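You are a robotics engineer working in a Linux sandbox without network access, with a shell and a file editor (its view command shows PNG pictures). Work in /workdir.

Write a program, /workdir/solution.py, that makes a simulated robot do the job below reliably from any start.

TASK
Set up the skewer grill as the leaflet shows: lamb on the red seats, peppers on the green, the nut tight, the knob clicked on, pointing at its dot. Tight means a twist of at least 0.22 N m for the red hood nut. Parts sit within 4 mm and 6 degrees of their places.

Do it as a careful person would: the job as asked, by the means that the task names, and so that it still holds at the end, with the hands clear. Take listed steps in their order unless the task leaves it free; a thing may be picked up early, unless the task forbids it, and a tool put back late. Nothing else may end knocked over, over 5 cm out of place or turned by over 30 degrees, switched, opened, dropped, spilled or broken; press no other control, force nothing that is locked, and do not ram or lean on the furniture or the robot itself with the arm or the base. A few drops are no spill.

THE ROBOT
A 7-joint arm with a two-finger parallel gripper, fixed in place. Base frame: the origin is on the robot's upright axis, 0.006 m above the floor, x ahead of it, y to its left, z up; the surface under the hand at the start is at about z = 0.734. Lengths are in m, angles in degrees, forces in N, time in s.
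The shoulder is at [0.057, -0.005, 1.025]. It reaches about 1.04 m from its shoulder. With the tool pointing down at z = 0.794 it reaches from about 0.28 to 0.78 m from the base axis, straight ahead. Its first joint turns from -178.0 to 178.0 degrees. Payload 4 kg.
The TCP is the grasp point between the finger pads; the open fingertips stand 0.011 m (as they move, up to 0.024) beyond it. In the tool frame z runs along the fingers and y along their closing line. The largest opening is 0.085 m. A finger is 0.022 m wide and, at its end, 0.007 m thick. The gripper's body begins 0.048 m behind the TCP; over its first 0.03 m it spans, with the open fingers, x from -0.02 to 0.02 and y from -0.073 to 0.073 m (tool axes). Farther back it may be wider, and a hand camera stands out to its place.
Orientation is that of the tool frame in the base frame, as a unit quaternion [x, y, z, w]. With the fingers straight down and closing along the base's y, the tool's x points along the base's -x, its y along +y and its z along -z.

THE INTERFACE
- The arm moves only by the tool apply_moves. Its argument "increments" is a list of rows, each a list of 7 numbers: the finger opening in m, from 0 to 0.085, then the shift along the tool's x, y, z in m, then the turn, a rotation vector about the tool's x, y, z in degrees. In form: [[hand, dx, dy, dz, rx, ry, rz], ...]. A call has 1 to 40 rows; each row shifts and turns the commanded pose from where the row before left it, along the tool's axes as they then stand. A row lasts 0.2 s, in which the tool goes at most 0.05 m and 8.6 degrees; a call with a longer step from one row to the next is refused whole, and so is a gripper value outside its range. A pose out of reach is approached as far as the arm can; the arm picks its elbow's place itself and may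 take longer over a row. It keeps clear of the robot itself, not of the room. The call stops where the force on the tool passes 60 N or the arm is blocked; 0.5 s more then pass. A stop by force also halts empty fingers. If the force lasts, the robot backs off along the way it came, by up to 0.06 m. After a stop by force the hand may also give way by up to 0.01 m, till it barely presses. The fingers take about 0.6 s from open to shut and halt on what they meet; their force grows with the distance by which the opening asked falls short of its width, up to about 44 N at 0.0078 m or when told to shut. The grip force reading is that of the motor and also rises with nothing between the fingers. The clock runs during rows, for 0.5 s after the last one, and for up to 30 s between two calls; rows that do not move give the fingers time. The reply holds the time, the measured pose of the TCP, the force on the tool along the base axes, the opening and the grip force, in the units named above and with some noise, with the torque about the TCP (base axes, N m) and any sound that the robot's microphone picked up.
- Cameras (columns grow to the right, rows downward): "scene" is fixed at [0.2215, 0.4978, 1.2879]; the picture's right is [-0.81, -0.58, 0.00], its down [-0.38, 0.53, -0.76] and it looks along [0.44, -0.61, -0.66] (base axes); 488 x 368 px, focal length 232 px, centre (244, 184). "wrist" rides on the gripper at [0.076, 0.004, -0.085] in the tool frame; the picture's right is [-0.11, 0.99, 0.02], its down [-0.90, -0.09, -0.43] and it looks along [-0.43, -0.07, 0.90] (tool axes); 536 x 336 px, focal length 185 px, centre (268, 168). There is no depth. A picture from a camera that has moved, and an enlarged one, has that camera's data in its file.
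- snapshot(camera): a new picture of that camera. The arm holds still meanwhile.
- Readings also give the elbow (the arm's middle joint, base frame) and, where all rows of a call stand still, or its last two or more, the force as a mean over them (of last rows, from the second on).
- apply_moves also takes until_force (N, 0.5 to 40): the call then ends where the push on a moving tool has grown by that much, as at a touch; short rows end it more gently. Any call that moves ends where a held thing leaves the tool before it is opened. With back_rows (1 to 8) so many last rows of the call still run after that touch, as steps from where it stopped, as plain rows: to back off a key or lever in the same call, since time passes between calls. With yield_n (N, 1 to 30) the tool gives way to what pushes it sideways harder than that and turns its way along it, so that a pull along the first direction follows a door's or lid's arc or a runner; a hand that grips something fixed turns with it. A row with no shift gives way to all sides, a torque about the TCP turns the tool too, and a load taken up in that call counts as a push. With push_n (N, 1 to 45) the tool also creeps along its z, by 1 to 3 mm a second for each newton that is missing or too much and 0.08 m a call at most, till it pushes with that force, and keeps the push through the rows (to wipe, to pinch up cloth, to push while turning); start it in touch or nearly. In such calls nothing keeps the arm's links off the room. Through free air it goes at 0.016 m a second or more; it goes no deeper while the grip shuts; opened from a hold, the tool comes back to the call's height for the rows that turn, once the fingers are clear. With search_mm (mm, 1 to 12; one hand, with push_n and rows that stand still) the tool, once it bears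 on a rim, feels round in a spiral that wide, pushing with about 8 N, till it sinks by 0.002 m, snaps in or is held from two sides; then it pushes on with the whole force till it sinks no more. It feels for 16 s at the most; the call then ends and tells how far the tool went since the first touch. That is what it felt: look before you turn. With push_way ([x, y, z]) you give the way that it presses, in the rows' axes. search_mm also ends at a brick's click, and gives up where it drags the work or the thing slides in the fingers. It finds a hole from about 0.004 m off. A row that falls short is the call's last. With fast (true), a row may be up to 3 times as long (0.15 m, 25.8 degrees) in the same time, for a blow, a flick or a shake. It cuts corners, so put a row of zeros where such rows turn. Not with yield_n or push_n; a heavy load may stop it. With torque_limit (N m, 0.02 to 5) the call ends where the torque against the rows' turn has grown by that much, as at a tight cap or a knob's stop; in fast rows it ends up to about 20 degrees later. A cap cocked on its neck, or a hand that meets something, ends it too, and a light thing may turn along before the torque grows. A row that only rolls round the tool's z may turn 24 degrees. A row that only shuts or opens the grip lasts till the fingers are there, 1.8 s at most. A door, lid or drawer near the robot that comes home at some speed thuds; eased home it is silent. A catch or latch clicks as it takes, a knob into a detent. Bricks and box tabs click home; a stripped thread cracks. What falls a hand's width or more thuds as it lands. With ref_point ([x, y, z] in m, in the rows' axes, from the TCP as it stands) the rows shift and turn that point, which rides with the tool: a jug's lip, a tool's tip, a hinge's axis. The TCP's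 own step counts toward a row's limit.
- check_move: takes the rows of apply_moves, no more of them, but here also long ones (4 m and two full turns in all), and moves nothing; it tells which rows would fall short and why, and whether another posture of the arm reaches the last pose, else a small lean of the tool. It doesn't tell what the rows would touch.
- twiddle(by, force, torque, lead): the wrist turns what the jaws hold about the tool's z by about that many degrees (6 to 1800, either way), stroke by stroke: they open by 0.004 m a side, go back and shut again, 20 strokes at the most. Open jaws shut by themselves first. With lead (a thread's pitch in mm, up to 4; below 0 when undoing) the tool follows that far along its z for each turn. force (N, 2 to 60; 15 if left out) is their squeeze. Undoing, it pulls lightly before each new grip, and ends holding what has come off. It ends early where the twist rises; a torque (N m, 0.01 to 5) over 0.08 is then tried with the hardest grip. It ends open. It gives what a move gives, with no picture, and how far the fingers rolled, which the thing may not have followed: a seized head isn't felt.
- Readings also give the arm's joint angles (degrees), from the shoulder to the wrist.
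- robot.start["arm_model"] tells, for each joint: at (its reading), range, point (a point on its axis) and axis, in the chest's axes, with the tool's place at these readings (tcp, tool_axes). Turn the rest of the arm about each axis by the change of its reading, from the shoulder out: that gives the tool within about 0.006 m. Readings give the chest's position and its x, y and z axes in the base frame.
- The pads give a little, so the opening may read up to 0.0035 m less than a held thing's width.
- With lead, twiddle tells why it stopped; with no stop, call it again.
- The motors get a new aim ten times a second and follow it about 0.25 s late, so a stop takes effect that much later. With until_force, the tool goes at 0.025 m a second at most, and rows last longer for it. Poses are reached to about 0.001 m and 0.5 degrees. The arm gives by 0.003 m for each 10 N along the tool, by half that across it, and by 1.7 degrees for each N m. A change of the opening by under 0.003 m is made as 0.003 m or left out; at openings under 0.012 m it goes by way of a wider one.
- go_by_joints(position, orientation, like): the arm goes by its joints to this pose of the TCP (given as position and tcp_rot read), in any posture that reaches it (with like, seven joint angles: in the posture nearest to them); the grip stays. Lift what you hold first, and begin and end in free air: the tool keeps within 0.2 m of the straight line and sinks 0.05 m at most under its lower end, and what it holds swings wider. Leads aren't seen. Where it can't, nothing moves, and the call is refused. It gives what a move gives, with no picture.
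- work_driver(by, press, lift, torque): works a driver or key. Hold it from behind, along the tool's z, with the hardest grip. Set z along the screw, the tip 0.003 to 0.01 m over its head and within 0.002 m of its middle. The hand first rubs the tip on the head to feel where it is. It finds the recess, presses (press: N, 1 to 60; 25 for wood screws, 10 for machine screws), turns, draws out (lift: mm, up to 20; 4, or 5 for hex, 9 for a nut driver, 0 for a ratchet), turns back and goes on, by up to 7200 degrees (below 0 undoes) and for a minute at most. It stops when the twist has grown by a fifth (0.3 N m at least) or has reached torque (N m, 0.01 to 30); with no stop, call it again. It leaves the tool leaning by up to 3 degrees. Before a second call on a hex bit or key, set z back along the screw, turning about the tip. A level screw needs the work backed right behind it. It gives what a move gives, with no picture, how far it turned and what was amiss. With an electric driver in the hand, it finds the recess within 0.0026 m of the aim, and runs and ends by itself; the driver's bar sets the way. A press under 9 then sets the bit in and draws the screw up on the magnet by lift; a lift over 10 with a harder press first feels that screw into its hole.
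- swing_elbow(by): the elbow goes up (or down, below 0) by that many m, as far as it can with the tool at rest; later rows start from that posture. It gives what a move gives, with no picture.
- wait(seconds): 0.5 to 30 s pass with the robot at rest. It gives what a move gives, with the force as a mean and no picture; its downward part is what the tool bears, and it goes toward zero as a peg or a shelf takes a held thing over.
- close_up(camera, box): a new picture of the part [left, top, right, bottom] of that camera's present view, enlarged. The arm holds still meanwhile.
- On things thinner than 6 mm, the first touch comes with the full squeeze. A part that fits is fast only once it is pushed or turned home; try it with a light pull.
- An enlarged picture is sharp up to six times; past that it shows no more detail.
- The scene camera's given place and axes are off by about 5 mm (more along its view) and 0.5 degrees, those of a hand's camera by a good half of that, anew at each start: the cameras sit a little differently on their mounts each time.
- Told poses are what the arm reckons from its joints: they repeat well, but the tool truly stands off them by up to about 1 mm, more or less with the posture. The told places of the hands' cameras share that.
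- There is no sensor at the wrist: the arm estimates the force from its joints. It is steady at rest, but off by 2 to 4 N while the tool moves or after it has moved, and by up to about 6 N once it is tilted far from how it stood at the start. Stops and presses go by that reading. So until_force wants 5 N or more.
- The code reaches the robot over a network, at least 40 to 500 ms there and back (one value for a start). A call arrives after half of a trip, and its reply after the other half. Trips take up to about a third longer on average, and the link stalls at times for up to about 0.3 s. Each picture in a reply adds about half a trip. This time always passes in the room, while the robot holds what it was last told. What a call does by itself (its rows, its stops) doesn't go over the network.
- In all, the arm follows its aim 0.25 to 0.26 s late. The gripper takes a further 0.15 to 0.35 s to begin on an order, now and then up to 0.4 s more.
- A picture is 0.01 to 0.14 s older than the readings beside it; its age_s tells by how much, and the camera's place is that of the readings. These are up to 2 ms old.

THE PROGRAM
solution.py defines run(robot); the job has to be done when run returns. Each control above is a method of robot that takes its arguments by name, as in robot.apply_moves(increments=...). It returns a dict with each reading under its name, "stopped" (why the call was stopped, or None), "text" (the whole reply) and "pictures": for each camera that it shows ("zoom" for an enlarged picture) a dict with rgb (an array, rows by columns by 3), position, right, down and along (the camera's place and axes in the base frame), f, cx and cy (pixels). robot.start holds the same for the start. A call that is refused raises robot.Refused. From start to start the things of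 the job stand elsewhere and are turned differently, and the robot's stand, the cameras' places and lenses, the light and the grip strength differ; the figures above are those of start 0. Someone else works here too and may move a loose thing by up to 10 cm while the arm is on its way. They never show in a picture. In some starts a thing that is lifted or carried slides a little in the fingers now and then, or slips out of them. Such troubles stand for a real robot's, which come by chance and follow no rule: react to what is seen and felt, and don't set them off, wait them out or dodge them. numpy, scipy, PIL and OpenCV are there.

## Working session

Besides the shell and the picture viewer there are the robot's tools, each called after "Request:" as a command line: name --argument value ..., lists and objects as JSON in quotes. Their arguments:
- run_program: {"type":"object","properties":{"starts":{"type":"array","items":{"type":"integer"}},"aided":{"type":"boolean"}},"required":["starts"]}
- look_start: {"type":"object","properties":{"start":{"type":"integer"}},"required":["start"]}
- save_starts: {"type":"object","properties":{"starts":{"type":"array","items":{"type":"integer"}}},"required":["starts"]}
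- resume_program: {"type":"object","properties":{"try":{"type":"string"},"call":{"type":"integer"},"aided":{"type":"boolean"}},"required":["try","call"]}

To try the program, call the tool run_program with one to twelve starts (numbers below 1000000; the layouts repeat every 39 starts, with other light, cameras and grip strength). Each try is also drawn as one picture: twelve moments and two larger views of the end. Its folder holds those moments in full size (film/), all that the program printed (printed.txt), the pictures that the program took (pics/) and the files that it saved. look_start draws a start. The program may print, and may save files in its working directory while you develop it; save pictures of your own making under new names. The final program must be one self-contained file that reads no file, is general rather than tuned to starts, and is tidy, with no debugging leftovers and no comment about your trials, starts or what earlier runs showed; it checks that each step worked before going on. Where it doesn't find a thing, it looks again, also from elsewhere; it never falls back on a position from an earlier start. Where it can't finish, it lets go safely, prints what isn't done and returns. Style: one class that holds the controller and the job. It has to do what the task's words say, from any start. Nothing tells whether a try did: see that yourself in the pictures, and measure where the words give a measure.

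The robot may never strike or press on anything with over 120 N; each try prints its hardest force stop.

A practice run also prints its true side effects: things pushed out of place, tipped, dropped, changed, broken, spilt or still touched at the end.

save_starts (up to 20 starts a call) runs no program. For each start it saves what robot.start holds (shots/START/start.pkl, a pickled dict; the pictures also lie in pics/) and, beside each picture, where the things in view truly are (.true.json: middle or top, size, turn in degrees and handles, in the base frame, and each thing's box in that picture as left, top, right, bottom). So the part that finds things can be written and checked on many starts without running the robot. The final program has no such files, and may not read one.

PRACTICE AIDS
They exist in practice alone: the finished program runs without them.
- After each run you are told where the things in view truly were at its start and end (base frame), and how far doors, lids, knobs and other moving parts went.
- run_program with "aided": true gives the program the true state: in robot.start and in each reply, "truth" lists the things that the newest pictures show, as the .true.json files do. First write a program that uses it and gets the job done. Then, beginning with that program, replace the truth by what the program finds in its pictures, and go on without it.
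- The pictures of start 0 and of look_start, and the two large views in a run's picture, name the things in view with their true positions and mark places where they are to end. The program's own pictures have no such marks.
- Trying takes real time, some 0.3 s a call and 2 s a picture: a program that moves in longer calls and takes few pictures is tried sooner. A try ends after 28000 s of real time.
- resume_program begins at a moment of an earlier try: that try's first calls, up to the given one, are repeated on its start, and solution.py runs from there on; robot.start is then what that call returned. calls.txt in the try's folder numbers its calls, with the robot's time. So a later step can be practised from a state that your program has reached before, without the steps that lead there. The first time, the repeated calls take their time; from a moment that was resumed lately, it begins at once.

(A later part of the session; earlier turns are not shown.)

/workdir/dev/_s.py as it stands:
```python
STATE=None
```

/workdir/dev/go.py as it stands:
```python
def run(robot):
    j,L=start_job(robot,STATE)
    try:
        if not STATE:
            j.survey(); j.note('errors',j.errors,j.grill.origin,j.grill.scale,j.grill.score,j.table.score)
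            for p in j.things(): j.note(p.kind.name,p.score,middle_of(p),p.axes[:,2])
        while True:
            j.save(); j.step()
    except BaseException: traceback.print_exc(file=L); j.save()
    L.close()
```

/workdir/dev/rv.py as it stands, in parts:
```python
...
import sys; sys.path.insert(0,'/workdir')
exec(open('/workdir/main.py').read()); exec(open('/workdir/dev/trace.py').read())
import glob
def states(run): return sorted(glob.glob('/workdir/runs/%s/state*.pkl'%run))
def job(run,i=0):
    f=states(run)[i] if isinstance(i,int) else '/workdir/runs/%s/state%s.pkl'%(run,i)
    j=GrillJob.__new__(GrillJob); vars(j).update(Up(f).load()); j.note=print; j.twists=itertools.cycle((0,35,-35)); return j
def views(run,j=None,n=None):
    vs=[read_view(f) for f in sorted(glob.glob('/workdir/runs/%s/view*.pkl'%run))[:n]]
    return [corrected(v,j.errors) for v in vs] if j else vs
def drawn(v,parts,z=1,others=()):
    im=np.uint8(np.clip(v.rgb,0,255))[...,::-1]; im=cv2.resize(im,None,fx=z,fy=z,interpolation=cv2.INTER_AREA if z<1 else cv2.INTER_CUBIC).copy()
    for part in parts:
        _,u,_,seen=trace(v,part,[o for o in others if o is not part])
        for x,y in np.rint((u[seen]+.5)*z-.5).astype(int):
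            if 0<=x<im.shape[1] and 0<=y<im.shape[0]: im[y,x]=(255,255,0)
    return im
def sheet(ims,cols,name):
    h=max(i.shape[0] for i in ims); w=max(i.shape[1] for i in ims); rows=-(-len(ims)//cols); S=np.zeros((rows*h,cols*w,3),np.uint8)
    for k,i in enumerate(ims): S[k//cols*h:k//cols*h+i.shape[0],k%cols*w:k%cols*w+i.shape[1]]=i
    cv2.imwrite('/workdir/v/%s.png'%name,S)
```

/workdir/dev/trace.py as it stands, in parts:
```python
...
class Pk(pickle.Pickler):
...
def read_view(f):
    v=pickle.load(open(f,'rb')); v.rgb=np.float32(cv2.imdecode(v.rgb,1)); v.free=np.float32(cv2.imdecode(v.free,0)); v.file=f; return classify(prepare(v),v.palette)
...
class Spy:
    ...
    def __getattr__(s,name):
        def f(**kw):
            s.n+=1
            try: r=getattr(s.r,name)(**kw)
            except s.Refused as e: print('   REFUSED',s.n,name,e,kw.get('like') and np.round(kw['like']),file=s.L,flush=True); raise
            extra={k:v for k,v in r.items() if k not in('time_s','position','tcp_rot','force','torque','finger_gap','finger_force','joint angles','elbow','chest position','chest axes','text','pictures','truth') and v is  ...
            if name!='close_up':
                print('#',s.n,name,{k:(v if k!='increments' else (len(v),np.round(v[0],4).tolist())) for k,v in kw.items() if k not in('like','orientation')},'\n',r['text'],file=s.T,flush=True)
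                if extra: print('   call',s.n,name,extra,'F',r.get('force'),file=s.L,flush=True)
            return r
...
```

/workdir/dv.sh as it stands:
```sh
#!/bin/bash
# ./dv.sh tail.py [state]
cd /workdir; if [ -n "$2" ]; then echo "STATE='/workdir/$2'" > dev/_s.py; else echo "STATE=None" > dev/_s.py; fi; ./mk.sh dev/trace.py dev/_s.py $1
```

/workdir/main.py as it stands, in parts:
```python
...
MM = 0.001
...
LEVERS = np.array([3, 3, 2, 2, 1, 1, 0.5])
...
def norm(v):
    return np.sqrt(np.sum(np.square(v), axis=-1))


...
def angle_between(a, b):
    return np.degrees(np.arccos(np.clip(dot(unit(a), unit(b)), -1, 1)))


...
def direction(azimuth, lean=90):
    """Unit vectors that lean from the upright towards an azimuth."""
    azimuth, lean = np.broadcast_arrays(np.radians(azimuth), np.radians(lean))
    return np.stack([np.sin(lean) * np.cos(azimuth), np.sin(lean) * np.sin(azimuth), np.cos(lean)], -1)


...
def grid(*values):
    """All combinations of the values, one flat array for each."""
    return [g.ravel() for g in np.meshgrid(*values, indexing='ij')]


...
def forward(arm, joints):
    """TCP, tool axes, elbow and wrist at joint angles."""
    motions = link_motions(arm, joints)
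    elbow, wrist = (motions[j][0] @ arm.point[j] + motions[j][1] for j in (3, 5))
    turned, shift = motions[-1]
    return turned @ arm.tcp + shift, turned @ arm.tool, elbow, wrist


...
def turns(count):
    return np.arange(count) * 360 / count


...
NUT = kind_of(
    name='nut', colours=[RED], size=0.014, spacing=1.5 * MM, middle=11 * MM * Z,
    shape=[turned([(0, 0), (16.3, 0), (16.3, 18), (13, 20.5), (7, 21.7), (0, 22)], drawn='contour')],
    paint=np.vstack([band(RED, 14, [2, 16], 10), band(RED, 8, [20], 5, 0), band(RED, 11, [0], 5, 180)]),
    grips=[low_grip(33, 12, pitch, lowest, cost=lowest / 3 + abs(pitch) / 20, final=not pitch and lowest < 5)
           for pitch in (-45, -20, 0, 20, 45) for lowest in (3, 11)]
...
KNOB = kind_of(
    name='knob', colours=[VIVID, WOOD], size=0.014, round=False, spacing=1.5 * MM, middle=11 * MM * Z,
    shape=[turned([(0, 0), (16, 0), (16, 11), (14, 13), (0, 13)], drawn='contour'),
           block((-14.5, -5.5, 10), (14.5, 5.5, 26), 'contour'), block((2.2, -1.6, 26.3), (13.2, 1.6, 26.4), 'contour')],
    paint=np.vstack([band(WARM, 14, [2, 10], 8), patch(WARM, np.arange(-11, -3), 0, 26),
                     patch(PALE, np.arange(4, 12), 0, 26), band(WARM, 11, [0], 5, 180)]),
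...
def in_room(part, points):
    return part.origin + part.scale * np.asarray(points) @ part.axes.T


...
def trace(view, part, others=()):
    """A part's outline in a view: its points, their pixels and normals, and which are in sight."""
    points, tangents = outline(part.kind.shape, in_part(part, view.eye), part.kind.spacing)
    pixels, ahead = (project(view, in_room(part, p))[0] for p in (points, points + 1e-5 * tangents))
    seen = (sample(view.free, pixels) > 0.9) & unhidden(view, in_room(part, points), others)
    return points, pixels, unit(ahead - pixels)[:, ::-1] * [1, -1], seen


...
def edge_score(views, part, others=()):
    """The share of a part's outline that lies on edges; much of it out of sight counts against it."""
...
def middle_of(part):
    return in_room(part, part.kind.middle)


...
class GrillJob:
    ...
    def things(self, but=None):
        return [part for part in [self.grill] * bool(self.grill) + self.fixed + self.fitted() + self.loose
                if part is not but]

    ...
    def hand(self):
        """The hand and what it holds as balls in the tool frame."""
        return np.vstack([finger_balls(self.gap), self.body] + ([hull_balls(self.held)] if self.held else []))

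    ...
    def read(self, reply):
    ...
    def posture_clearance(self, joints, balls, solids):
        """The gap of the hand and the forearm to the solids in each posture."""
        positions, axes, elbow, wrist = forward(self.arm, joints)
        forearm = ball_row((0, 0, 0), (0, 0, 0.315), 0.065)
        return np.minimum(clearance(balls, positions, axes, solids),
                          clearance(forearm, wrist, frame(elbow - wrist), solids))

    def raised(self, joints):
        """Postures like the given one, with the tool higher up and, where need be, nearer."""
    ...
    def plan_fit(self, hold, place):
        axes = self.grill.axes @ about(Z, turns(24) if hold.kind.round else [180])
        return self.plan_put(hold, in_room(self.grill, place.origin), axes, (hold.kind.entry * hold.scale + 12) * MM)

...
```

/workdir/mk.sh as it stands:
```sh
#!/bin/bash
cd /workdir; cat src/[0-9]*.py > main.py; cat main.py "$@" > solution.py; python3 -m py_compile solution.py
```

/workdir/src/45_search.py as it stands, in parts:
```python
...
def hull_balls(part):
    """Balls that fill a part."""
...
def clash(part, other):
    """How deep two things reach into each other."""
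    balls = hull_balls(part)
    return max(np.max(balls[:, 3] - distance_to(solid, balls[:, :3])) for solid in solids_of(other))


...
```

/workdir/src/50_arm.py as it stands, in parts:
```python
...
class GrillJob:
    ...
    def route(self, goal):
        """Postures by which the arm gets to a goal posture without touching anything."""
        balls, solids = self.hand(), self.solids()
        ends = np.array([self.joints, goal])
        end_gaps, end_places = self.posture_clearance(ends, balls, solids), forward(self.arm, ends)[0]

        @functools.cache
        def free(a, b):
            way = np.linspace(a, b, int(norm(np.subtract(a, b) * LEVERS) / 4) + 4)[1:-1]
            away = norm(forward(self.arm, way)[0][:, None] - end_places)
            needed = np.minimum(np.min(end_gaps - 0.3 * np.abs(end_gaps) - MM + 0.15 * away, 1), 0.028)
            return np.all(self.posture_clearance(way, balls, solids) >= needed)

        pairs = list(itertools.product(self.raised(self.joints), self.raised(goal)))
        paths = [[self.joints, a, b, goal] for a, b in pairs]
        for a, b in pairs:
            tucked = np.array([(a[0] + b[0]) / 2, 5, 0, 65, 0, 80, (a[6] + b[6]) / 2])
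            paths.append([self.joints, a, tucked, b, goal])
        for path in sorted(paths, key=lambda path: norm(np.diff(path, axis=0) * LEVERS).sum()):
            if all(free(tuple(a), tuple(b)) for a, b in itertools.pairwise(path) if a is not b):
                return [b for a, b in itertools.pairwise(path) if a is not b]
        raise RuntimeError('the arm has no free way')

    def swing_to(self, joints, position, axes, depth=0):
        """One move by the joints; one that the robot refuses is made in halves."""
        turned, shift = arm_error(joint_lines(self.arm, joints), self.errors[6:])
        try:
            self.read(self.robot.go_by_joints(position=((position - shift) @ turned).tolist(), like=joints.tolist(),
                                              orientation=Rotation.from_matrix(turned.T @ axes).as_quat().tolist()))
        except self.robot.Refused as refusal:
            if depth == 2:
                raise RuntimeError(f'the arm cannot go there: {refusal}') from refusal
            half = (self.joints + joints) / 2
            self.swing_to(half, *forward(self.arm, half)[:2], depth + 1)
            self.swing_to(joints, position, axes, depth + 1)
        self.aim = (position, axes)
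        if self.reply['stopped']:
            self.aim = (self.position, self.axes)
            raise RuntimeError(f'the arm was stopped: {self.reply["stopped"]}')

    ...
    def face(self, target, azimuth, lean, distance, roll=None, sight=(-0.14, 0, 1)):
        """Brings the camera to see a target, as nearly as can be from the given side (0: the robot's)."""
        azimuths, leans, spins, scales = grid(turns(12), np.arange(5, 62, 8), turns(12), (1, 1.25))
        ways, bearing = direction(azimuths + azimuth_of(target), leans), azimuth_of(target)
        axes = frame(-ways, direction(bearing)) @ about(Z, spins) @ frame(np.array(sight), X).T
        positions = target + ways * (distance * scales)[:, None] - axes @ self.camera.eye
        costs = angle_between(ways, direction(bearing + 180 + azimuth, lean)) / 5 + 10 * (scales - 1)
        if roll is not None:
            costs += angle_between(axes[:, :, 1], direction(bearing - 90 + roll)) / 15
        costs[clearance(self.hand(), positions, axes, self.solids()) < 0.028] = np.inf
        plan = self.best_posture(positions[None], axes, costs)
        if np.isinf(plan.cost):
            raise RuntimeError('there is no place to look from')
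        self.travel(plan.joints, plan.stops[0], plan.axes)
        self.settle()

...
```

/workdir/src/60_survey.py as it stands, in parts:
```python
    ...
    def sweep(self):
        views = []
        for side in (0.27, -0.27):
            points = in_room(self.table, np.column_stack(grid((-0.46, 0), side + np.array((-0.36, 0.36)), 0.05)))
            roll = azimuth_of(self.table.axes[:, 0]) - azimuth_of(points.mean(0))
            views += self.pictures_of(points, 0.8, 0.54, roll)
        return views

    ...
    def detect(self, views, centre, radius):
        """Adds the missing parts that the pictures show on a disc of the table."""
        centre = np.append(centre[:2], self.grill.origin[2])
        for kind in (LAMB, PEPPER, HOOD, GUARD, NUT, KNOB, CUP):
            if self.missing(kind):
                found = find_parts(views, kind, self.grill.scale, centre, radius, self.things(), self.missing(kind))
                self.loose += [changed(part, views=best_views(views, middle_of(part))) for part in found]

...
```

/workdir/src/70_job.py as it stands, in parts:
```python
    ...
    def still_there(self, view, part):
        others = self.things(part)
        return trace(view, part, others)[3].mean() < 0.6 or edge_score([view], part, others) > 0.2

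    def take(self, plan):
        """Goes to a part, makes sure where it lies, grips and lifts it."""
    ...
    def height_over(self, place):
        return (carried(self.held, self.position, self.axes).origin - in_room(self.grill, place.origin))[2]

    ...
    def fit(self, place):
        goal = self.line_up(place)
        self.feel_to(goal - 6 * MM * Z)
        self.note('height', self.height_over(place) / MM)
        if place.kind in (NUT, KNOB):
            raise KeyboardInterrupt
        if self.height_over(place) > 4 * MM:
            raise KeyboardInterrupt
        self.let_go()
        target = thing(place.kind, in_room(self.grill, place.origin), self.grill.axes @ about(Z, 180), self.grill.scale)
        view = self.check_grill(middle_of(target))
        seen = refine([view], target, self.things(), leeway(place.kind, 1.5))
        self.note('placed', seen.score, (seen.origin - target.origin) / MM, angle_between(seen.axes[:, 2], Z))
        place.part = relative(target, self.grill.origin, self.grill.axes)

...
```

```bash
cd /workdir; cat > lg <<'E'
#!/bin/bash
# compact log
for r in "$@"; do echo "== $r"; grep -v -e '^ *[~^]*$' -e '^  File' -e Traceback -e 'state saved' /workdir/runs/$r/log.txt | sed -e 's/  */ /g' -e 's/\[ /[/g' -e 's/ \]/]/g' -e 's#^[0-9]*/[0-9]* ##'; done
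E
chmod +x lg; ./lg 011_start0 011_start2 011_start21
```

```text
== 011_start0
#64 errors [-4. 1.6 2.2 0.1 0.6 0.1 -0. -0. -0. -0. -0. -0. 0.] [0.547 0.023 0.733] 1.04 0.83 0.67
#64 grill 0.83 [0.547 0.023 0.78] [-0. 0. 1.]
#64 leaflet 0.67 [0.835 -0.061 0.862] [0.5 -0.109 0.859]
#64 board 0.58 [0.462 -0.252 0.744] [-0. -0. 1.]
#64 lamb skewer 0.67 [0.652 -0.29 0.758] [0.36 -0.92 -0.155]
#64 lamb skewer 0.56 [0.594 -0.208 0.817] [-0.012 -0.008 1.]
#64 pepper skewer 0.55 [0.679 -0.396 0.753] [0.92 0.376 -0.106]
#64 pepper skewer 0.54 [0.502 -0.307 0.762] [-0.292 0.953 -0.077]
#64 hood 0.66 [0.363 -0.245 0.759] [0.005 -0.001 1.]
#64 guard 0.63 [0.808 0.317 0.802] [0.001 0.003 1.]
#64 nut 0.8 [0.764 0.165 0.745] [0.009 -0.009 1.]
#64 knob 0.74 [0.654 0.178 0.754] [-0.012 -0.016 1.]
#64 cup 0.72 [0.571 0.165 0.759] [-0.003 -0.002 1.]
#64 cup 0.68 [0.511 0.172 0.759] [-0.001 -0.001 1.]
#64 cup 0.64 [0.572 0.266 0.759] [-0.007 -0.009 1.]
#64 cup 0.63 [0.638 0.311 0.759] [-0.011 0. 1.]
#64 cup 0.6 [0.497 0.353 0.759] [-0.004 0.003 1.]
#64 cup 0.58 [0.457 0.277 0.756] [-0.429 0.018 0.903]
#64 PLAN cup [0.572 0.165 0.743] -10.77 [-0.055 -0.032 0.04] [-0.309 0. -0.951] [6.5 49.1 0. 73.1 -17. 67.7 -52.5]
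#72 pregrasp 0.7 0.64 [-0.013 0.03 0.091]
#79 hold 0.64 [-0.857 -0.702 0.851] [0.2 -0.892 -0.077]
#83 hold 0.71 [-0.581 0.102 0.642] [-0.255 -0.255 0.079]
#84 grill 0.58 [-0.758 0.058 0.] -0.0
#86 miss [0.1 -0.1 -14.4]
 call 88 apply_moves {'stopped': "stopped in row 6: the force on the tool changed by as much as was asked; the commanded pose now lies on the row's line, as far along as the tool got", 'stopped in row 6': "the force on the tool changed by as much as was asked; the commanded pose now lies on the row's line, as far along as the tool got"} F [0.9, 0.2, 0.8]
#88 height -0.56
#93 grill 0.61 [0.38 0.215 0.] 0.09
#93 placed 0.7 [0.583 -0.192 0.183] 0.62
#93 PLAN cup [0.511 0.172 0.743] -10.94 [-0.055 0.032 0.04] [-0.309 0. -0.951] [14. 48.9 0. 73.4 -8.9 73.7 -24.6]
#101 pregrasp 0.67 0.64 [-0.009 0.123 0.192]
#108 hold 0.67 [-1.1 -0.6 1.2] [0.075 -0.789 -0.026]
#113 hold 0.69 [-0.648 -0.006 0.771] [0.03 -0.183 -0.008]
#114 grill 0.66 [0.346 0.05 0.] -0.09
#116 miss [-0.4 0.2 -14.6]
 call 118 apply_moves {'stopped': "stopped in row 6: the force on the tool changed by as much as was asked; the commanded pose now lies on the row's line, as far along as the tool got", 'stopped in row 6': "the force on the tool changed by as much as was asked; the commanded pose now lies on the row's line, as far along as the tool got"} F [0.8, -0.5, 1.4]
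#118 height -0.54
#123 grill 0.6 [-0.475 -0.15 0.] -0.01
#123 placed 0.69 [0.061 -0.42 0.068] 0.7
#123 PLAN cup [0.572 0.266 0.743] -10.32 [-0. -0.064 0.04] [-0.309 0. -0.951] [17.2 55. 0. 60. -15.8 75.1 -50.9]
#131 pregrasp 0.65 0.67 [-0.022 0.059 0.3]
#138 hold 0.68 [-1.2 -0.7 1.3] [0.2 -1. -0.1]
#142 hold 0.7 [-0.236 0.19 0.221] [-0.521 -0.152 0.17]
#146 grill 0.56 [0.265 -0.857 0.] -0.28
#148 miss [0. -0.4 -14.9]
 call 150 apply_moves {'stopped': "stopped in row 5: the force on the tool changed by as much as was asked; the commanded pose now lies on the row's line, as far along as the tool got", 'stopped in row 5': "the force on the tool changed by as much as was asked; the commanded pose now lies on the row's line, as far along as the tool got"} F [-0.5, -0.1, 0.1]
#150 height 1.96
#155 grill 0.53 [-0.214 0.109 0.] -0.1
#155 placed 0.67 [-0.772 0.184 0.237] 0.33
#155 PLAN cup [0.638 0.311 0.743] -9.18 [0. 0.064 0.04] [-0.309 0. -0.951] [38.8 55.4 0. 59.3 20.4 64.5 86.4]
#161 pregrasp 0.63 0.63 [-0.168 -0.116 0.462]
#168 hold 0.7 [-1.3 -0.8 1.8] [0.51 -0.518 -0.169]
 j.save(); j.step()
 self.fit(plan.place)
 goal = self.line_up(place)
 self.travel(plan.joints, plan.stops[0], plan.axes)
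 for via in self.route(joints)[:-1]:
 raise RuntimeError('the arm has no free way')
RuntimeError: the arm has no free way
== 011_start2
#70 errors [-0. -4. -4.7 0.2 -0.1 0. 0. -0.1 0.1 0. 0.1 -0.1 -0.] [0.534 0.046 0.748] 0.95 0.82 0.66
#70 grill 0.82 [0.534 0.046 0.791] [-0. -0. 1.]
#70 leaflet 0.65 [0.822 0.023 0.877] [0.511 0.03 0.859]
#70 board 0.57 [0.445 -0.212 0.757] [0. -0. 1.]
#70 lamb skewer 0.54 [0.512 -0.165 0.773] [-0.186 -0.982 -0.008]
#70 lamb skewer 0.53 [0.572 -0.18 0.824] [-0.056 -0.05 0.997]
#70 pepper skewer 0.67 [0.531 -0.356 0.771] [0.032 -0.969 -0.246]
#70 pepper skewer 0.56 [0.509 -0.264 0.774] [0.365 0.931 -0.027]
#70 hood 0.68 [0.356 -0.205 0.772] [0.001 0.001 1.]
#70 guard 0.73 [0.7 0.363 0.821] [0. 0.001 1.]
#70 nut 0.85 [0.623 0.275 0.768] [-0.02 -0.016 1.]
#70 knob 0.78 [0.592 0.212 0.769] [-0.007 -0.029 1.]
#70 cup 0.68 [0.433 0.254 0.773] [0.001 -0.004 1.]
#70 cup 0.65 [0.508 0.303 0.773] [0.001 -0.001 1.]
#70 cup 0.64 [0.518 0.212 0.773] [-0.004 0. 1.]
#70 cup 0.62 [0.444 0.442 0.773] [-0.007 -0.007 1.]
#70 cup 0.61 [0.391 0.332 0.762] [-0.005 0.004 1.]
#70 cup 0.61 [0.546 0.409 0.773] [-0.001 -0.01 1.]
#70 PLAN cup [0.433 0.254 0.759] -10.18 [-0.055 -0.032 0.04] [-0.309 0. -0.951] [19. 35.1 0. 99.7 -22.6 52.1 -60.4]
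#76 pregrasp 0.68 0.65 [-0.007 -0.023 0.057]
#83 hold 0.7 [-1. 0.2 1.3] [-0.217 -0.333 0.109]
#87 hold 0.67 [0.8 -0.1 -1.2] [0.1 3.7 -0.]
#88 grill 0.66 [-0.414 -0.113 0.] -0.03
#90 miss [-0.3 0.5 -13.5]
 call 92 apply_moves {'stopped': "stopped in row 7: the force on the tool changed by as much as was asked; the commanded pose now lies on the row's line, as far along as the tool got", 'stopped in row 7': "the force on the tool changed by as much as was asked; the commanded pose now lies on the row's line, as far along as the tool got"} F [0.3, -0.4, -1.7]
#92 height 0.8
#97 grill 0.65 [-0.023 0.111 0.] 0.1
#97 placed 0.71 [0.199 -0.128 -0.165] 0.63
#97 PLAN cup [0.508 0.303 0.759] -10.35 [-0.055 0.032 0.04] [-0.309 0. -0.951] [21.6 45.1 0. 78.5 -19.6 62.8 -64.4]
#104 pregrasp 0.65 0.65 [-0.075 -0.11 -0.022]
#111 hold 0.71 [-1.4 0.1 1.5] [0.041 -0.677 0.017]
#115 hold 0.65 [-0.388 -0.029 0.366] [0.075 -0.224 -0.025]
#116 grill 0.62 [0.168 -0.006 0.] 0.12
#118 miss [-0.2 -0.7 -14.2]
 call 120 apply_moves {'stopped': "stopped in row 6: the force on the tool changed by as much as was asked; the commanded pose now lies on the row's line, as far along as the tool got", 'stopped in row 6': "the force on the tool changed by as much as was asked; the commanded pose now lies on the row's line, as far along as the tool got"} F [0.3, 0.4, 0.4]
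#120 height -0.77
#125 grill 0.63 [0.197 -0.013 0.] -0.22
#125 placed 0.7 [0.372 -0.746 -0.079] 0.63
#125 PLAN cup [0.518 0.212 0.759] -9.91 [-0. -0.064 0.04] [-0.309 0. -0.951] [13. 44.2 0. 80.3 -17. 65.5 -51.3]
#133 pregrasp 0.64 0.65 [0.004 -0.003 -0.05]
#140 hold 0.73 [-2. 0.1 1.6] [-0.044 -0.99 0.031]
#144 hold 0.69 [-0.327 0.102 0.319] [-0.363 -0.282 0.103]
#148 grill 0.61 [0.181 0.132 0.] 0.04
#150 miss [-0.1 0.2 -13.6]
 call 152 apply_moves {'stopped': "stopped in row 5: the force on the tool changed by as much as was asked; the commanded pose now lies on the row's line, as far along as the tool got", 'stopped in row 5': "the force on the tool changed by as much as was asked; the commanded pose now lies on the row's line, as far along as the tool got"} F [1.1, -0.2, -1.2]
#152 height 2.39
#157 grill 0.54 [-0.358 -0.513 0.] -0.05
#157 placed 0.71 [-0.797 -0.829 -0.2] 0.56
#157 PLAN cup [0.444 0.442 0.759] -8.71 [0. 0.064 0.04] [-0.309 0. -0.951] [59. 54.7 0. 57.6 15.9 77.1 54.1]
#161 pregrasp 0.63 0.69 [-0.177 -0.155 0.298]
#168 hold 0.75 [-2.3 0. 1.9] [0.189 -0.519 -0.086]
 j.save(); j.step()
 self.fit(plan.place)
 goal = self.line_up(place)
 self.travel(plan.joints, plan.stops[0], plan.axes)
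 for via in self.route(joints)[:-1]:
 raise RuntimeError('the arm has no free way')
RuntimeError: the arm has no free way
== 011_start21
#64 errors [-1.2 0.7 -1.2 0.1 0.3 -0.1 -0. 0.1 -0. -0. 0. -0. 0.] [0.491 0.199 0.733] 0.94 0.77 0.7
#64 grill 0.77 [0.491 0.199 0.776] [-0. -0. 1.]
#64 leaflet 0.66 [0.817 0.28 0.862] [0.497 0.122 0.859]
#64 board 0.63 [0.558 -0.066 0.743] [0. -0. 1.]
#64 lamb skewer 0.64 [0.744 0.073 0.753] [0.756 -0.642 -0.129]
#64 lamb skewer 0.64 [0.607 0.142 0.749] [0.467 0.882 -0.065]
#64 lamb skewer 0.56 [0.605 0.003 0.755] [0.212 -0.976 0.043]
#64 pepper skewer 0.66 [0.78 -0.051 0.748] [-0.474 0.879 -0.049]
#64 pepper skewer 0.65 [0.791 -0.144 0.753] [0.277 -0.95 -0.146]
#64 hood 0.65 [0.503 -0.134 0.757] [0.002 0.006 1.]
#64 guard 0.71 [0.659 0.522 0.795] [0.003 0.004 1.]
#64 nut 0.76 [0.518 0.429 0.753] [-0.035 -0.05 0.998]
#64 knob 0.74 [0.58 0.454 0.753] [-0.031 -0.028 0.999]
#64 cup 0.66 [0.441 0.377 0.759] [0.001 -0.004 1.]
#64 cup 0.64 [0.483 0.549 0.758] [-0.005 -0.015 1.]
#64 cup 0.63 [0.466 0.494 0.758] [-0.001 -0.002 1.]
#64 cup 0.62 [0.353 0.408 0.759] [0.011 0.007 1.]
#64 cup 0.62 [0.368 0.485 0.758] [0.003 -0.011 1.]
#64 cup 0.61 [0.402 0.551 0.758] [0.005 -0.008 1.]
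#64 PLAN cup [0.441 0.377 0.744] -10.11 [-0.055 0.032 0.04] [-0.309 0. -0.951] [32.5 47.1 0. 77.4 -19. 63.6 -58.5]
#70 pregrasp 0.65 0.63 [-0.043 -0.178 -0.347]
#77 hold 0.69 [-1.1 0.3 1.4] [-0. -1. 0.]
#81 hold 0.67 [0.6 -0.1 -1.] [0.278 -0.305 -0.021]
#82 grill 0.58 [-0.695 -0.193 0.] -0.09
#84 miss [0.3 -0.1 -14.]
 call 86 apply_moves {'stopped': "stopped in row 6: the force on the tool changed by as much as was asked; the commanded pose now lies on the row's line, as far along as the tool got", 'stopped in row 6': "the force on the tool changed by as much as was asked; the commanded pose now lies on the row's line, as far along as the tool got"} F [0.3, -0.2, 1.6]
#86 height 0.59
#91 grill 0.6 [0.315 0.011 0.] 0.1
#91 placed 0.71 [0.002 0.76 -0.46] 0.9
#91 PLAN cup [0.483 0.549 0.744] -10.06 [-0.055 -0.032 0.04] [-0.309 0. -0.951] [42.6 57.1 0. 55.8 -20. 62.5 -98.]
#96 pregrasp 0.63 0.6 [-0.078 -0.114 0.261]
#103 hold 0.68 [-0.8 0.7 1.2] [-0.857 -0.306 0.256]
#107 hold 0.66 [0.572 -0.065 -0.962] [-0.3 4. 0.]
#108 grill 0.6 [0.196 -0.345 0.] -0.21
#110 miss [0.3 -0.1 -13.5]
 call 112 apply_moves {'stopped': "stopped in row 7: the force on the tool changed by as much as was asked; the commanded pose now lies on the row's line, as far along as the tool got", 'stopped in row 7': "the force on the tool changed by as much as was asked; the commanded pose now lies on the row's line, as far along as the tool got"} F [1.0, -1.2, 1.7]
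#112 height 0.41
#117 grill 0.58 [-0.041 -0.087 0.] 0.15
#117 placed 0.72 [0.29 -0.159 -0.111] 0.99
#117 PLAN cup [0.466 0.494 0.744] -9.42 [0. 0.064 0.04] [-0.309 0. -0.951] [61.2 56.5 0. 56.7 19.1 69.8 76.7]
#123 pregrasp 0.64 0.7 [0.072 0.029 0.122]
#130 hold 0.71 [-1. 0.2 1.3] [0.174 -0.524 0.021]
#135 hold 0.65 [0.6 0.2 -1.1] [-0.4 3.7 0.2]
#136 grill 0.57 [-0.1 1. 0.] -0.15
#138 miss [0.2 -0.3 -14.]
 call 140 apply_moves {'stopped': "stopped in row 5: the force on the tool changed by as much as was asked; the commanded pose now lies on the row's line, as far along as the tool got", 'stopped in row 5': "the force on the tool changed by as much as was asked; the commanded pose now lies on the row's line, as far along as the tool got"} F [1.1, 0.0, 2.8]
#140 height 1.3
#145 grill 0.56 [-0.102 0.122 0.] 0.05
#145 placed 0.74 [0.426 0.058 0.416] 0.75
#145 PLAN cup [0.353 0.408 0.744] -8.82 [-0. -0.064 0.04] [-0.309 0. -0.951] [40.4 40.5 0. 91.8 -22.8 52.9 -68.7]
#153 pregrasp 0.62 0.66 [-0.07 -0.033 -0.456]
#160 hold 0.68 [-0.396 0.046 0.66] [0.48 -0.323 -0.159]
#164 hold 0.72 [0.3 0.012 -0.719] [-0.4 3.6 0.1]
#165 grill 0.56 [1.1 -0.7 0.] -0.17
#167 miss [0.3 0.4 -14.]
 call 169 apply_moves {'stopped': "stopped in row 6: the force on the tool changed by as much as was asked; the commanded pose now lies on the row's line, as far along as the tool got", 'stopped in row 6': "the force on the tool changed by as much as was asked; the commanded pose now lies on the row's line, as far along as the tool got"} F [1.6, -1.3, 0.6]
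#169 height 1.69
#174 grill 0.5 [-0.143 -0.356 0.] -0.16
#174 placed 0.7 [-0.25 -0.34 0.333] 0.57
#174 PLAN cup [0.368 0.485 0.744] -8.19 [0.055 0.032 0.04] [-0.309 0. -0.951] [66.7 55.9 0. 57.8 14.2 77.3 48.2]
#178 pregrasp 0.63 0.66 [0.108 -0.002 0.003]
 j.save(); j.step()
 self.take(plan)
 raise RuntimeError(f'things near the {part.kind.name} have moved')
RuntimeError: things near the cup have moved
```

```bash
cd /workdir && python3 - <<'E'
p='dev/trace.py'; s=open(p).read()
s=s.replace("and 'allow' not in k}","and 'allow' not in k and not k.startswith('stopped ')}\n            if 'as much as was asked' in str(extra.get('stopped')): extra['stopped']='touch'")
open(p,'w').write(s)
exec(open('/workdir/dev/rv.py').read())
j=job('011_start0',-1)
place=[p for p in j.places if p.step==0 and not p.part]; place=max(place,key=lambda p:norm(in_room(j.grill,p.origin)[:2]))
plan=j.plan_fit(j.held,place); print(j.joints,plan.joints,plan.cost)
balls,solids=j.hand(),j.solids()
for q in j.raised(j.joints)+j.raised(plan.joints): print(q.round(),j.posture_clearance(q[None],balls,solids), forward(j.arm,q)[0])
for a,b in ((j.joints,j.raised(j.joints)[1]),(plan.joints,j.raised(plan.joints)[1])):
    print(j.posture_clearance(np.linspace(a,b,12),balls,solids)*1000)
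j=job('011_start0'); vs=views('011_start0',j,7)
print([(v.rgb.shape,round(v.f)) for v in vs])
sheet([drawn(v,j.things()+[j.table],.75) for v in vs[1:]],2,'a')
E
```

```text
[36.5 55.3 -1.2 58.9 21.4 64.6 87.8] [-11.905  45.317   0.     83.028 -10.499  66.685 -30.157] 0.5962067897838293
[36. 55. -1. 59. 21. 65. 88.] [0.03] [0.634 0.313 0.842]
[37. 52. -1. 54. 20. 72. 91.] [0.03] [0.634 0.313 0.902]
[37. 50. -1. 46. 19. 82. 94.] [0.03] [0.634 0.313 0.972]
[37. 50. -1. 31. 19. 96. 99.] [0.03] [0.634 0.313 1.052]
[ 38.  40.  -1.  33.  20. 104. 101.] [0.03] [0.581 0.287 1.142]
[ 41.  24.  -1.  43.  20. 111. 100.] [0.03] [0.473 0.234 1.242]
[-12.  45.   0.  83. -10.  67. -30.] [0.013] [ 0.529 -0.045  0.831]
[-12.  41.   0.  80. -10.  75. -32.] [0.018] [ 0.529 -0.045  0.891]
[-12.  36.   0.  73. -10.  85. -33.] [0.022] [ 0.529 -0.045  0.961]
[-12.  34.   0.  63. -10.  97. -36.] [0.03] [ 0.529 -0.045  1.041]
[-12.  29.   0.  55. -10. 110. -38.] [0.03] [ 0.499 -0.042  1.131]
[30. 30. 30. 30. 30. 30. 30. 30. 30. 30. 30. 30.]
[13.054 18.454 18.776 18.863 18.918 18.941 18.931 18.888 18.813 18.704 18.563 18.391]
[((672, 1072, 3), 427), ((672, 1072, 3), 668), ((672, 1072, 3), 664), ((672, 1072, 3), 591), ((672, 1072, 3), 518), ((672, 1072, 3), 561), ((672, 1072, 3), 577)]
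```

View /workdir/v/a.png

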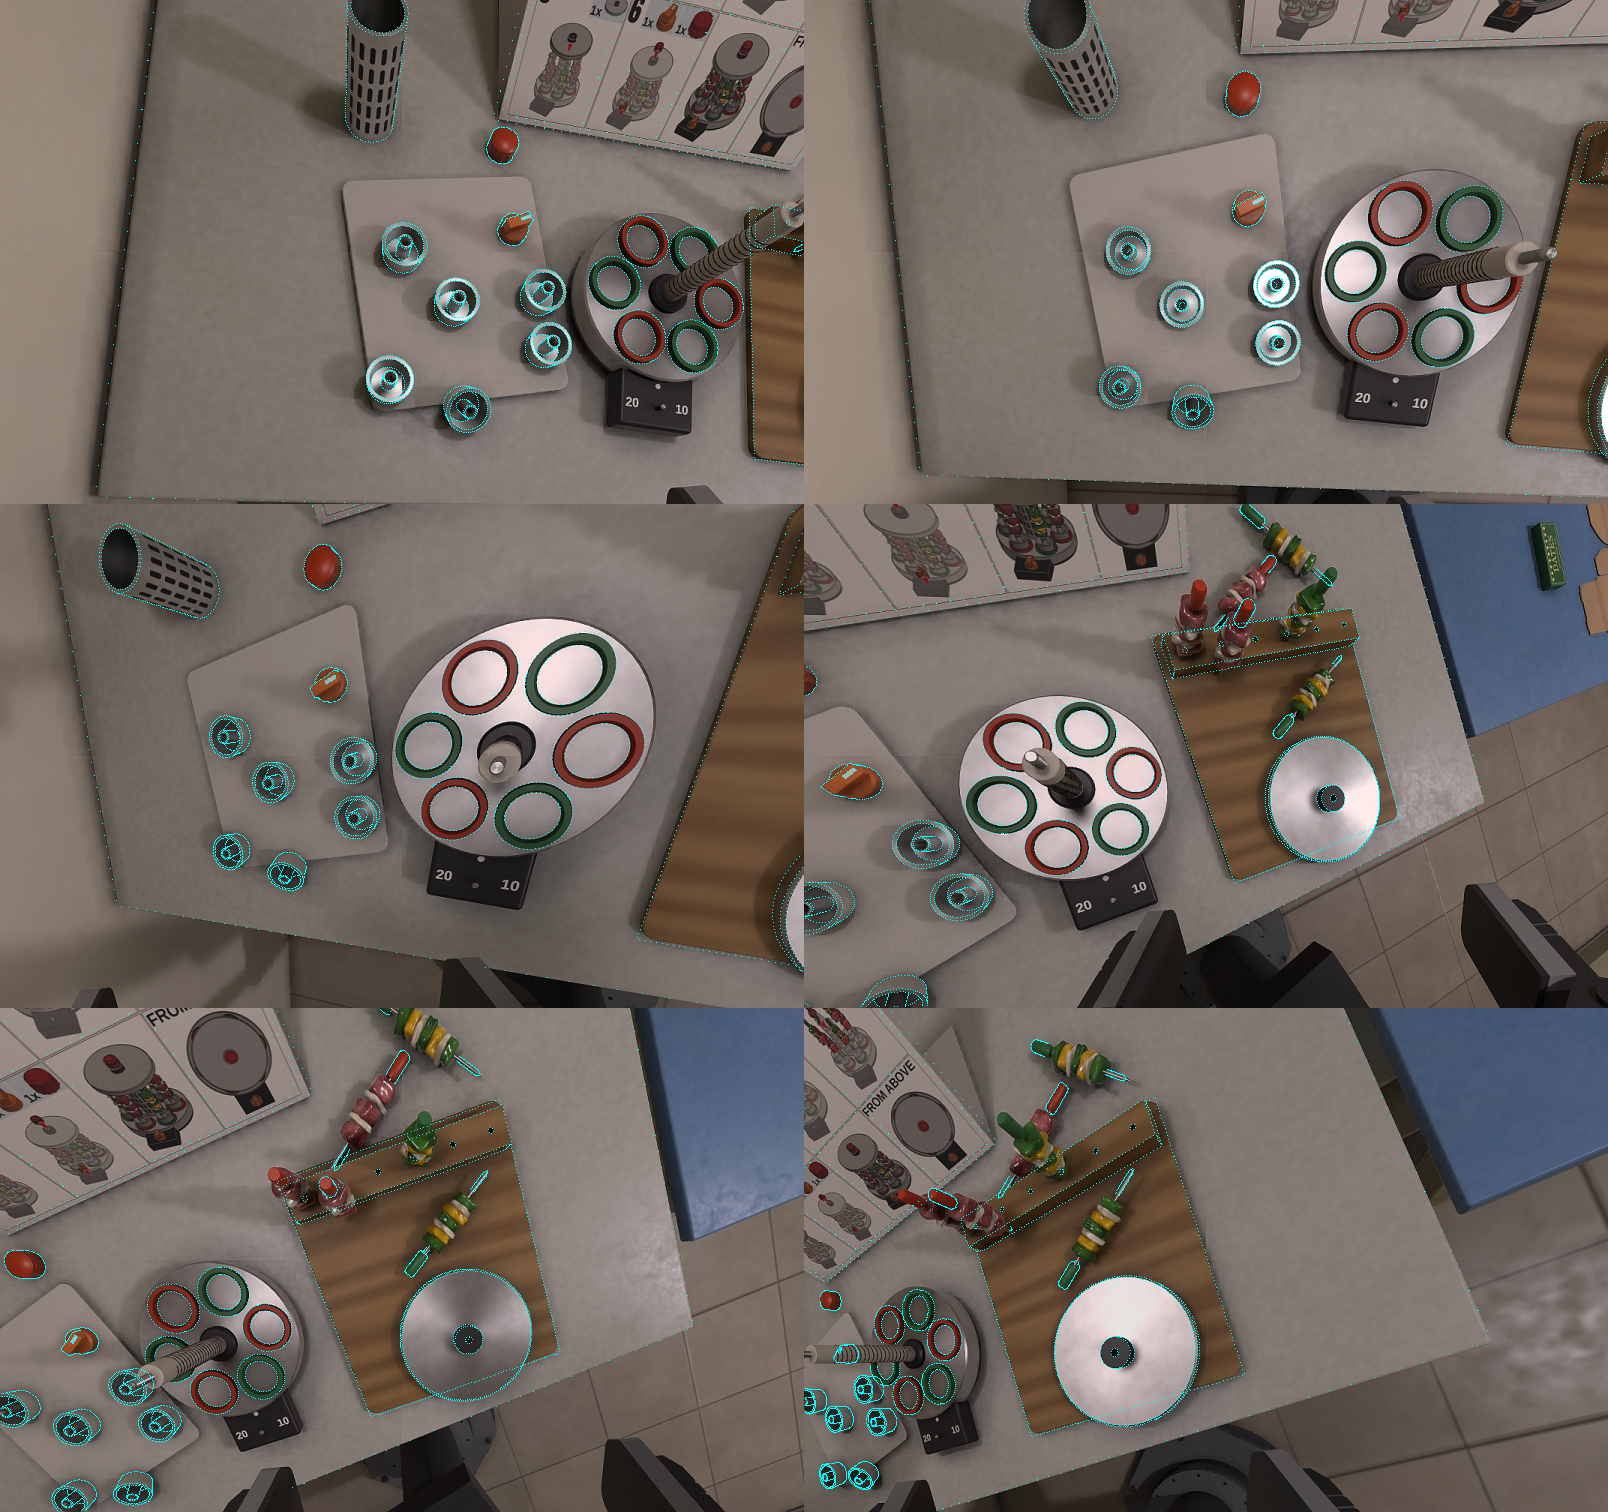

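```bash
cd /workdir && python3 - <<'E'
p='src/45_search.py'; s=open(p).read()
s=s.replace('''    """How deep two things reach into each other."""
    balls = hull_balls(part)
''','''    """How deep two things reach into each other, thin rods aside."""
    balls = hull_balls(part)
    balls = balls[balls[:, 3] > 4 * MM]
''')
open(p,'w').write(s)
p='src/50_arm.py'; s=open(p).read()
a=s.index("        @functools.cache"); b=s.index("    def swing_to")
s=s[:a]+'''        @functools.cache
        def margin(a, b):
            """The least gap on a stretch, leaving out where it widens from that at the route's ends."""
            way = np.linspace(a, b, int(norm(np.subtract(a, b) * LEVERS) / 4) + 4)[1:-1]
            away = norm(forward(self.arm, way)[0][:, None] - end_places)
            gaps = self.posture_clearance(way, balls, solids)
            return gaps[gaps < np.min(end_gaps - 0.3 * np.abs(end_gaps) - MM + 0.15 * away, 1)].min(initial=1)

        pairs = list(itertools.product(self.raised(self.joints), self.raised(goal)))
        paths = [[self.joints, a, b, goal] for a, b in pairs]
        for a, b in pairs:
            tucked = np.array([(a[0] + b[0]) / 2, 5, 0, 65, 0, 80, (a[6] + b[6]) / 2])
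            paths.append([self.joints, a, tucked, b, goal])
        paths.sort(key=lambda path: norm(np.diff(path, axis=0) * LEVERS).sum())
        for needed, path in itertools.product((0.028, 0.016, 0.008, 0.003), paths):
            if all(margin(tuple(a), tuple(b)) >= needed for a, b in itertools.pairwise(path) if a is not b):
                return [b for a, b in itertools.pairwise(path) if a is not b]
        raise RuntimeError('the arm has no free way')

'''+s[b:]
s=s.replace("grid(turns(12), np.arange(5, 62, 8), turns(12), (1, 1.25))","grid(turns(12), np.arange(5, 62, 8), turns(24), (1, 1.25))").replace("direction(bearing - 90 + roll)) / 15","direction(bearing - 90 + roll)) / 10")
open(p,'w').write(s)
p='src/60_survey.py'; s=open(p).read()
s=s.replace("grid((-0.46, 0), side","grid((-0.45, 0.05), side").replace("0.8, 0.54, roll)","0.8, 0.56, roll)")
open(p,'w').write(s)
E
./mk.sh; cat >> dev/rv.py <<'E'
def save(j,f): Pk(open(f,'wb')).dump({k:v for k,v in vars(j).items() if k not in('robot','twists','note')})
def redetect(run):
    j=job(run); vs=views(run,j,7); j.loose=[]; t=time.time(); j.detect(vs[1:],in_room(j.table,(-0.23,0,0)),0.62)
    print(run,'%.0fs'%(time.time()-t),' '.join('%s:%.2f/%.0f'%(p.kind.name[:3],p.score,angle_between(p.axes[:,2],Z)) for p in j.loose)); return j,vs
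E
python3 - <<'E'
exec(open('/workdir/dev/rv.py').read())
j=job('011_start21',-1); v=read_view(sorted(glob.glob('runs/011_start21/view*'))[-1])
for p in j.loose: print(p.kind.name,round(trace(v,p,j.things(p))[3].mean(),2),round(edge_score([v],p,j.things(p)),2),end='; ')
sheet([drawn(v,j.things(),1,j.things())],1,'a')
for r in ('011_start0','011_start2','011_start21'):
    j0,vs=redetect(r); j=job(r,-2); j.loose=[p for p in j.loose if 'skewer' not in p.kind.name]+[p for p in j0.loose if 'skewer' in p.kind.name]; save(j,states(r)[-2]); print(states(r)[-2])
E
```

```text
lamb skewer 1.0 0.07; lamb skewer 0.74 0.35; lamb skewer 0.0 0.0; pepper skewer 1.0 0.56; pepper skewer 1.0 0.3; hood 0.41 0.47; guard 0.08 0.56; nut 0.4 0.78; knob 1.0 0.66; cup 1.0 0.64; cup 1.0 0.68; 011_start0 37s lam:0.68/99 lam:0.63/2 lam:0.55/2 pep:0.70/0 pep:0.57/94 pep:0.55/94 hoo:0.66/0 gua:0.63/0 nut:0.80/1 kno:0.74/1 cup:0.72/0 cup:0.68/0 cup:0.64/1 cup:0.63/1 cup:0.60/0 cup:0.58/25
/workdir/runs/011_start0/state0155.pkl
011_start2 33s lam:0.61/91 lam:0.51/5 lam:0.51/4 pep:0.76/102 pep:0.48/5 hoo:0.68/0 gua:0.71/0 nut:0.87/2 kno:0.78/2 cup:0.68/0 cup:0.67/0 cup:0.66/0 cup:0.65/1 cup:0.60/1 cup:0.59/1
/workdir/runs/011_start2/state0157.pkl
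011_start21 33s lam:0.65/94 lam:0.65/98 lam:0.62/93 pep:0.70/94 pep:0.66/3 pep:0.65/98 hoo:0.65/0 gua:0.71/0 nut:0.76/3 kno:0.74/2 cup:0.66/0 cup:0.64/1 cup:0.63/0 cup:0.62/1 cup:0.62/1 cup:0.61/1
/workdir/runs/011_start21/state0174.pkl
```

View /workdir/v/a.png

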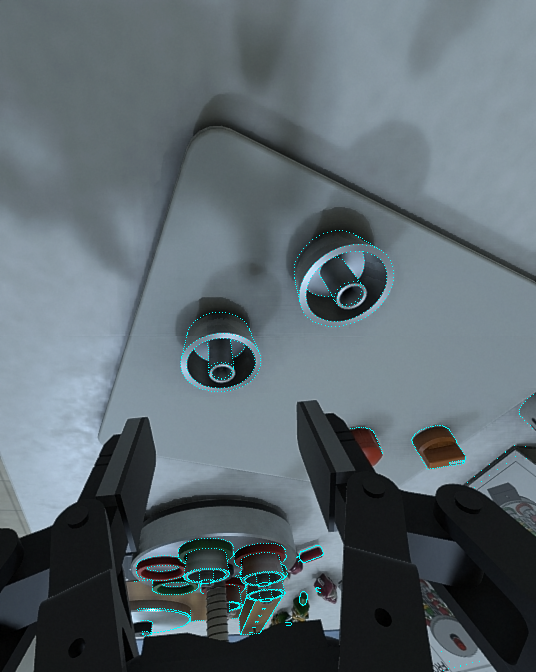

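```bash
cd /workdir && python3 - <<'E'
p='src/70_job.py'; s=open(p).read()
s=s.replace('''        others = self.things(part)
        return trace(view, part, others)[3].mean() < 0.6 or edge_score([view], part, others) > 0.2
''','''        others = self.things(part)
        return (norm(middle_of(part) - self.position) > 0.16 or trace(view, part, others)[3].mean() < 0.6
                or edge_score([view], part, others) > 0.2)
''')
s=s.replace('''        if place.kind in (NUT, KNOB):
            raise KeyboardInterrupt
        if self.height_over(place) > 4 * MM:
            raise KeyboardInterrupt
''','''        if place.kind in (NUT, KNOB):
            raise KeyboardInterrupt
        if self.height_over(place) > 6 * MM:
            raise KeyboardInterrupt
''')
open(p,'w').write(s)
E
./dv.sh dev/go.py runs/011_start0/state0155.pkl; sed -n 153,157p runs/011_start0/calls.txt
```

```text
153 237.1 s wait
154 237.2 s close_up
155 237.4 s close_up
156 244.2 s go_by_joints
157 245.5 s apply_moves
```

Request:
resume_program --try "011_start0" --call 155

```text
start 0: the program ran to its end; ended at 263 s after 17 calls; force stops 0; side effects: grill cup3 is still touched; picture: runs/012_start0/film.png
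truly, at the start (base frame, m): skewer grill middle [0.521, 0.03, 0.852], turned -107.0 degrees; drip cup middle [0.497, 0.352, 0.759], turned 123.0 degrees; drip cup middle [0.457, 0.277, 0.756], turned -84.0 degrees; drip cup middle [0.51, 0.171, 0.759], turned 109.0 degrees; drip cup middle [0.638, 0.31, 0.759], turned -11.0 degrees; drip cup middle [0.572, 0.265, 0.759], turned -74.0 degrees; drip cup middle [0.571, 0.164, 0.759], turned 69.0 degrees; lamb skewer middle [0.622, -0.175, 0.822], turned -106.0 degrees; pepper skewer middle [0.584, -0.312, 0.822], turned -133.0 degrees; lamb skewer middle [0.589, -0.209, 0.822], turned -110.0 degrees; pepper skewer middle [0.499, -0.303, 0.762], turned 7.0 degrees; lamb skewer middle [0.655, -0.293, 0.75], turned 20.0 degrees; pepper skewer middle [0.682, -0.395, 0.751], turned -77.0 degrees; heater guard middle [0.809, 0.316, 0.801], turned -164.0 degrees; grill hood middle [0.362, -0.246, 0.76], turned 12.0 degrees; red hood nut middle [0.764, 0.164, 0.745], turned 103.0 degrees
truly, at the end (base frame, m): skewer grill middle [0.521, 0.03, 0.852], turned -107.0 degrees; drip cup middle [0.497, 0.352, 0.759], turned 123.0 degrees; drip cup middle [0.457, 0.277, 0.756], turned -84.0 degrees; drip cup middle [0.592, -0.027, 0.791], turned 77.0 degrees; drip cup middle [0.856, 0.199, 1.002], turned 5.0 degrees; drip cup middle [0.566, 0.085, 0.791], turned -22.0 degrees; drip cup middle [0.611, 0.036, 0.791], turned 76.0 degrees; lamb skewer middle [0.622, -0.175, 0.822], turned -106.0 degrees; pepper skewer middle [0.584, -0.312, 0.822], turned -133.0 degrees; lamb skewer middle [0.589, -0.209, 0.822], turned -110.0 degrees; pepper skewer middle [0.499, -0.303, 0.762], turned 7.0 degrees; lamb skewer middle [0.655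, -0.293, 0.75], turned 20.0 degrees; pepper skewer middle [0.682, -0.395, 0.751], turned -77.0 degrees; heater guard middle [0.809, 0.316, 0.801], turned -164.0 degrees; grill hood middle [0.362, -0.246, 0.76], turned 12.0 degrees; red hood nut middle [0.764, 0.164, 0.745], turned 103.0 degrees
```

```bash
cd /workdir && ./lg 012_start0; tail -50 runs/012_start0/texts.txt | grep -v -e chest -e torque -e finger_; tail -5 runs/012_start0/calls.txt; ls runs/012_start0/film
```

```text
== 012_start0
#155 PLAN cup [0.638 0.311 0.743] -8.98 [0. 0.064 0.04] [-0.309 0. -0.951] [38.8 55.4 0. 59.3 20.4 64.5 86.4]
#161 pregrasp 0.63 0.62 [-0.194 -0.148 0.498]
#168 hold 0.7 [-1.7 -0.7 2.3] [0.282 -0.525 -0.099]
 REFUSED 169 go_by_joints it found no way there; nothing moved [-16. 15. 0. 93. 163. -64. 64.]
 REFUSED 170 go_by_joints it found no way there; nothing moved [11. 35. -1. 76. 92. 0. 76.]
 REFUSED 172 go_by_joints it found no way there; nothing moved [11. 35. -1. 76. 92. 0. 76.]
 self.read(self.robot.go_by_joints(position=((position - shift) @ turned).tolist(), like=joints.tolist(),
 orientation=Rotation.from_matrix(turned.T @ axes).as_quat().tolist()))
 try: r=getattr(s.r,name)(**kw)
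Refused: it found no way there; nothing moved
During handling of the above exception, another exception occurred:
 self.read(self.robot.go_by_joints(position=((position - shift) @ turned).tolist(), like=joints.tolist(),
 orientation=Rotation.from_matrix(turned.T @ axes).as_quat().tolist()))
 try: r=getattr(s.r,name)(**kw)
Refused: it found no way there; nothing moved
During handling of the above exception, another exception occurred:
 self.read(self.robot.go_by_joints(position=((position - shift) @ turned).tolist(), like=joints.tolist(),
 orientation=Rotation.from_matrix(turned.T @ axes).as_quat().tolist()))
 try: r=getattr(s.r,name)(**kw)
Refused: it found no way there; nothing moved
The above exception was the direct cause of the following exception:
 j.save(); j.step()
 self.fit(plan.place)
 goal = self.line_up(place)
 self.travel(plan.joints, plan.stops[0], plan.axes)
 self.swing_to(via, *forward(self.arm, via)[:2])
 self.swing_to(half, *forward(self.arm, half)[:2], depth + 1)
 self.swing_to(joints, position, axes, depth + 1)
 raise RuntimeError(f'the arm cannot go there: {refusal}') from refusal
RuntimeError: the arm cannot go there: it found no way there; nothing moved
position: [0.6354, 0.313, 0.7772]
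tcp_rot: [0.385, 0.909, -0.059, 0.15]
force: [-1.1, 0.3, -0.8]
mean force: [-1.1, 0.49, -0.8]
joint angles: [37.0, 60.2, -0.1, 61.2, 22.0, 57.8, 85.4]
elbow: [0.355, 0.215, 1.234]
joints allow a turn about the tool's z of: [300.0, -100.0]
# 166 apply_moves {'increments': (6, [0.0, -0.0033, 0.0, -0.0103, 0.0, 0.0, 0.0])} 
 time_s: 256.4
position: [0.6345, 0.3133, 0.8429]
tcp_rot: [0.385, 0.909, -0.059, 0.15]
force: [0.1, -0.9, -1.8]
joint angles: [36.6, 55.3, -1.2, 58.8, 21.5, 64.8, 87.8]
elbow: [0.341, 0.202, 1.264]
joints allow a turn about the tool's z of: [300.0, -100.0]
# 167 wait {'seconds': 0.5} 
 time_s: 257.5
position: [0.6345, 0.3133, 0.8422]
tcp_rot: [0.385, 0.909, -0.059, 0.15]
force: [0.2, -0.9, -1.9]
mean force: [0.18, -0.88, -1.85]
joint angles: [36.6, 55.4, -1.2, 58.8, 21.5, 64.7, 87.8]
elbow: [0.341, 0.202, 1.264]
# 171 go_by_joints {'position': [0.842294694829419, 0.19975561778369794, 1.0140561166800666]} 
 time_s: 262.6
position: [0.8424, 0.2001, 1.0142]
tcp_rot: [0.262, 0.855, 0.06, 0.443]
force: [0.9, -1.9, -2.3]
joint angles: [23.2, 45.3, -1.3, 67.2, 57.1, 32.4, 81.9]
elbow: [0.337, 0.1129, 1.3209]
165 254.4 s apply_moves
166 256.4 s apply_moves
167 257.5 s wait
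168 257.6 s close_up
169 262.6 s go_by_joints
00_0s.png
01_17s.png
02_34s.png
03_45s.png
04_59s.png
05_94s.png
06_134s.png
07_159s.png
08_179s.png
09_199s.png
10_237s.png
11_263s.png
```

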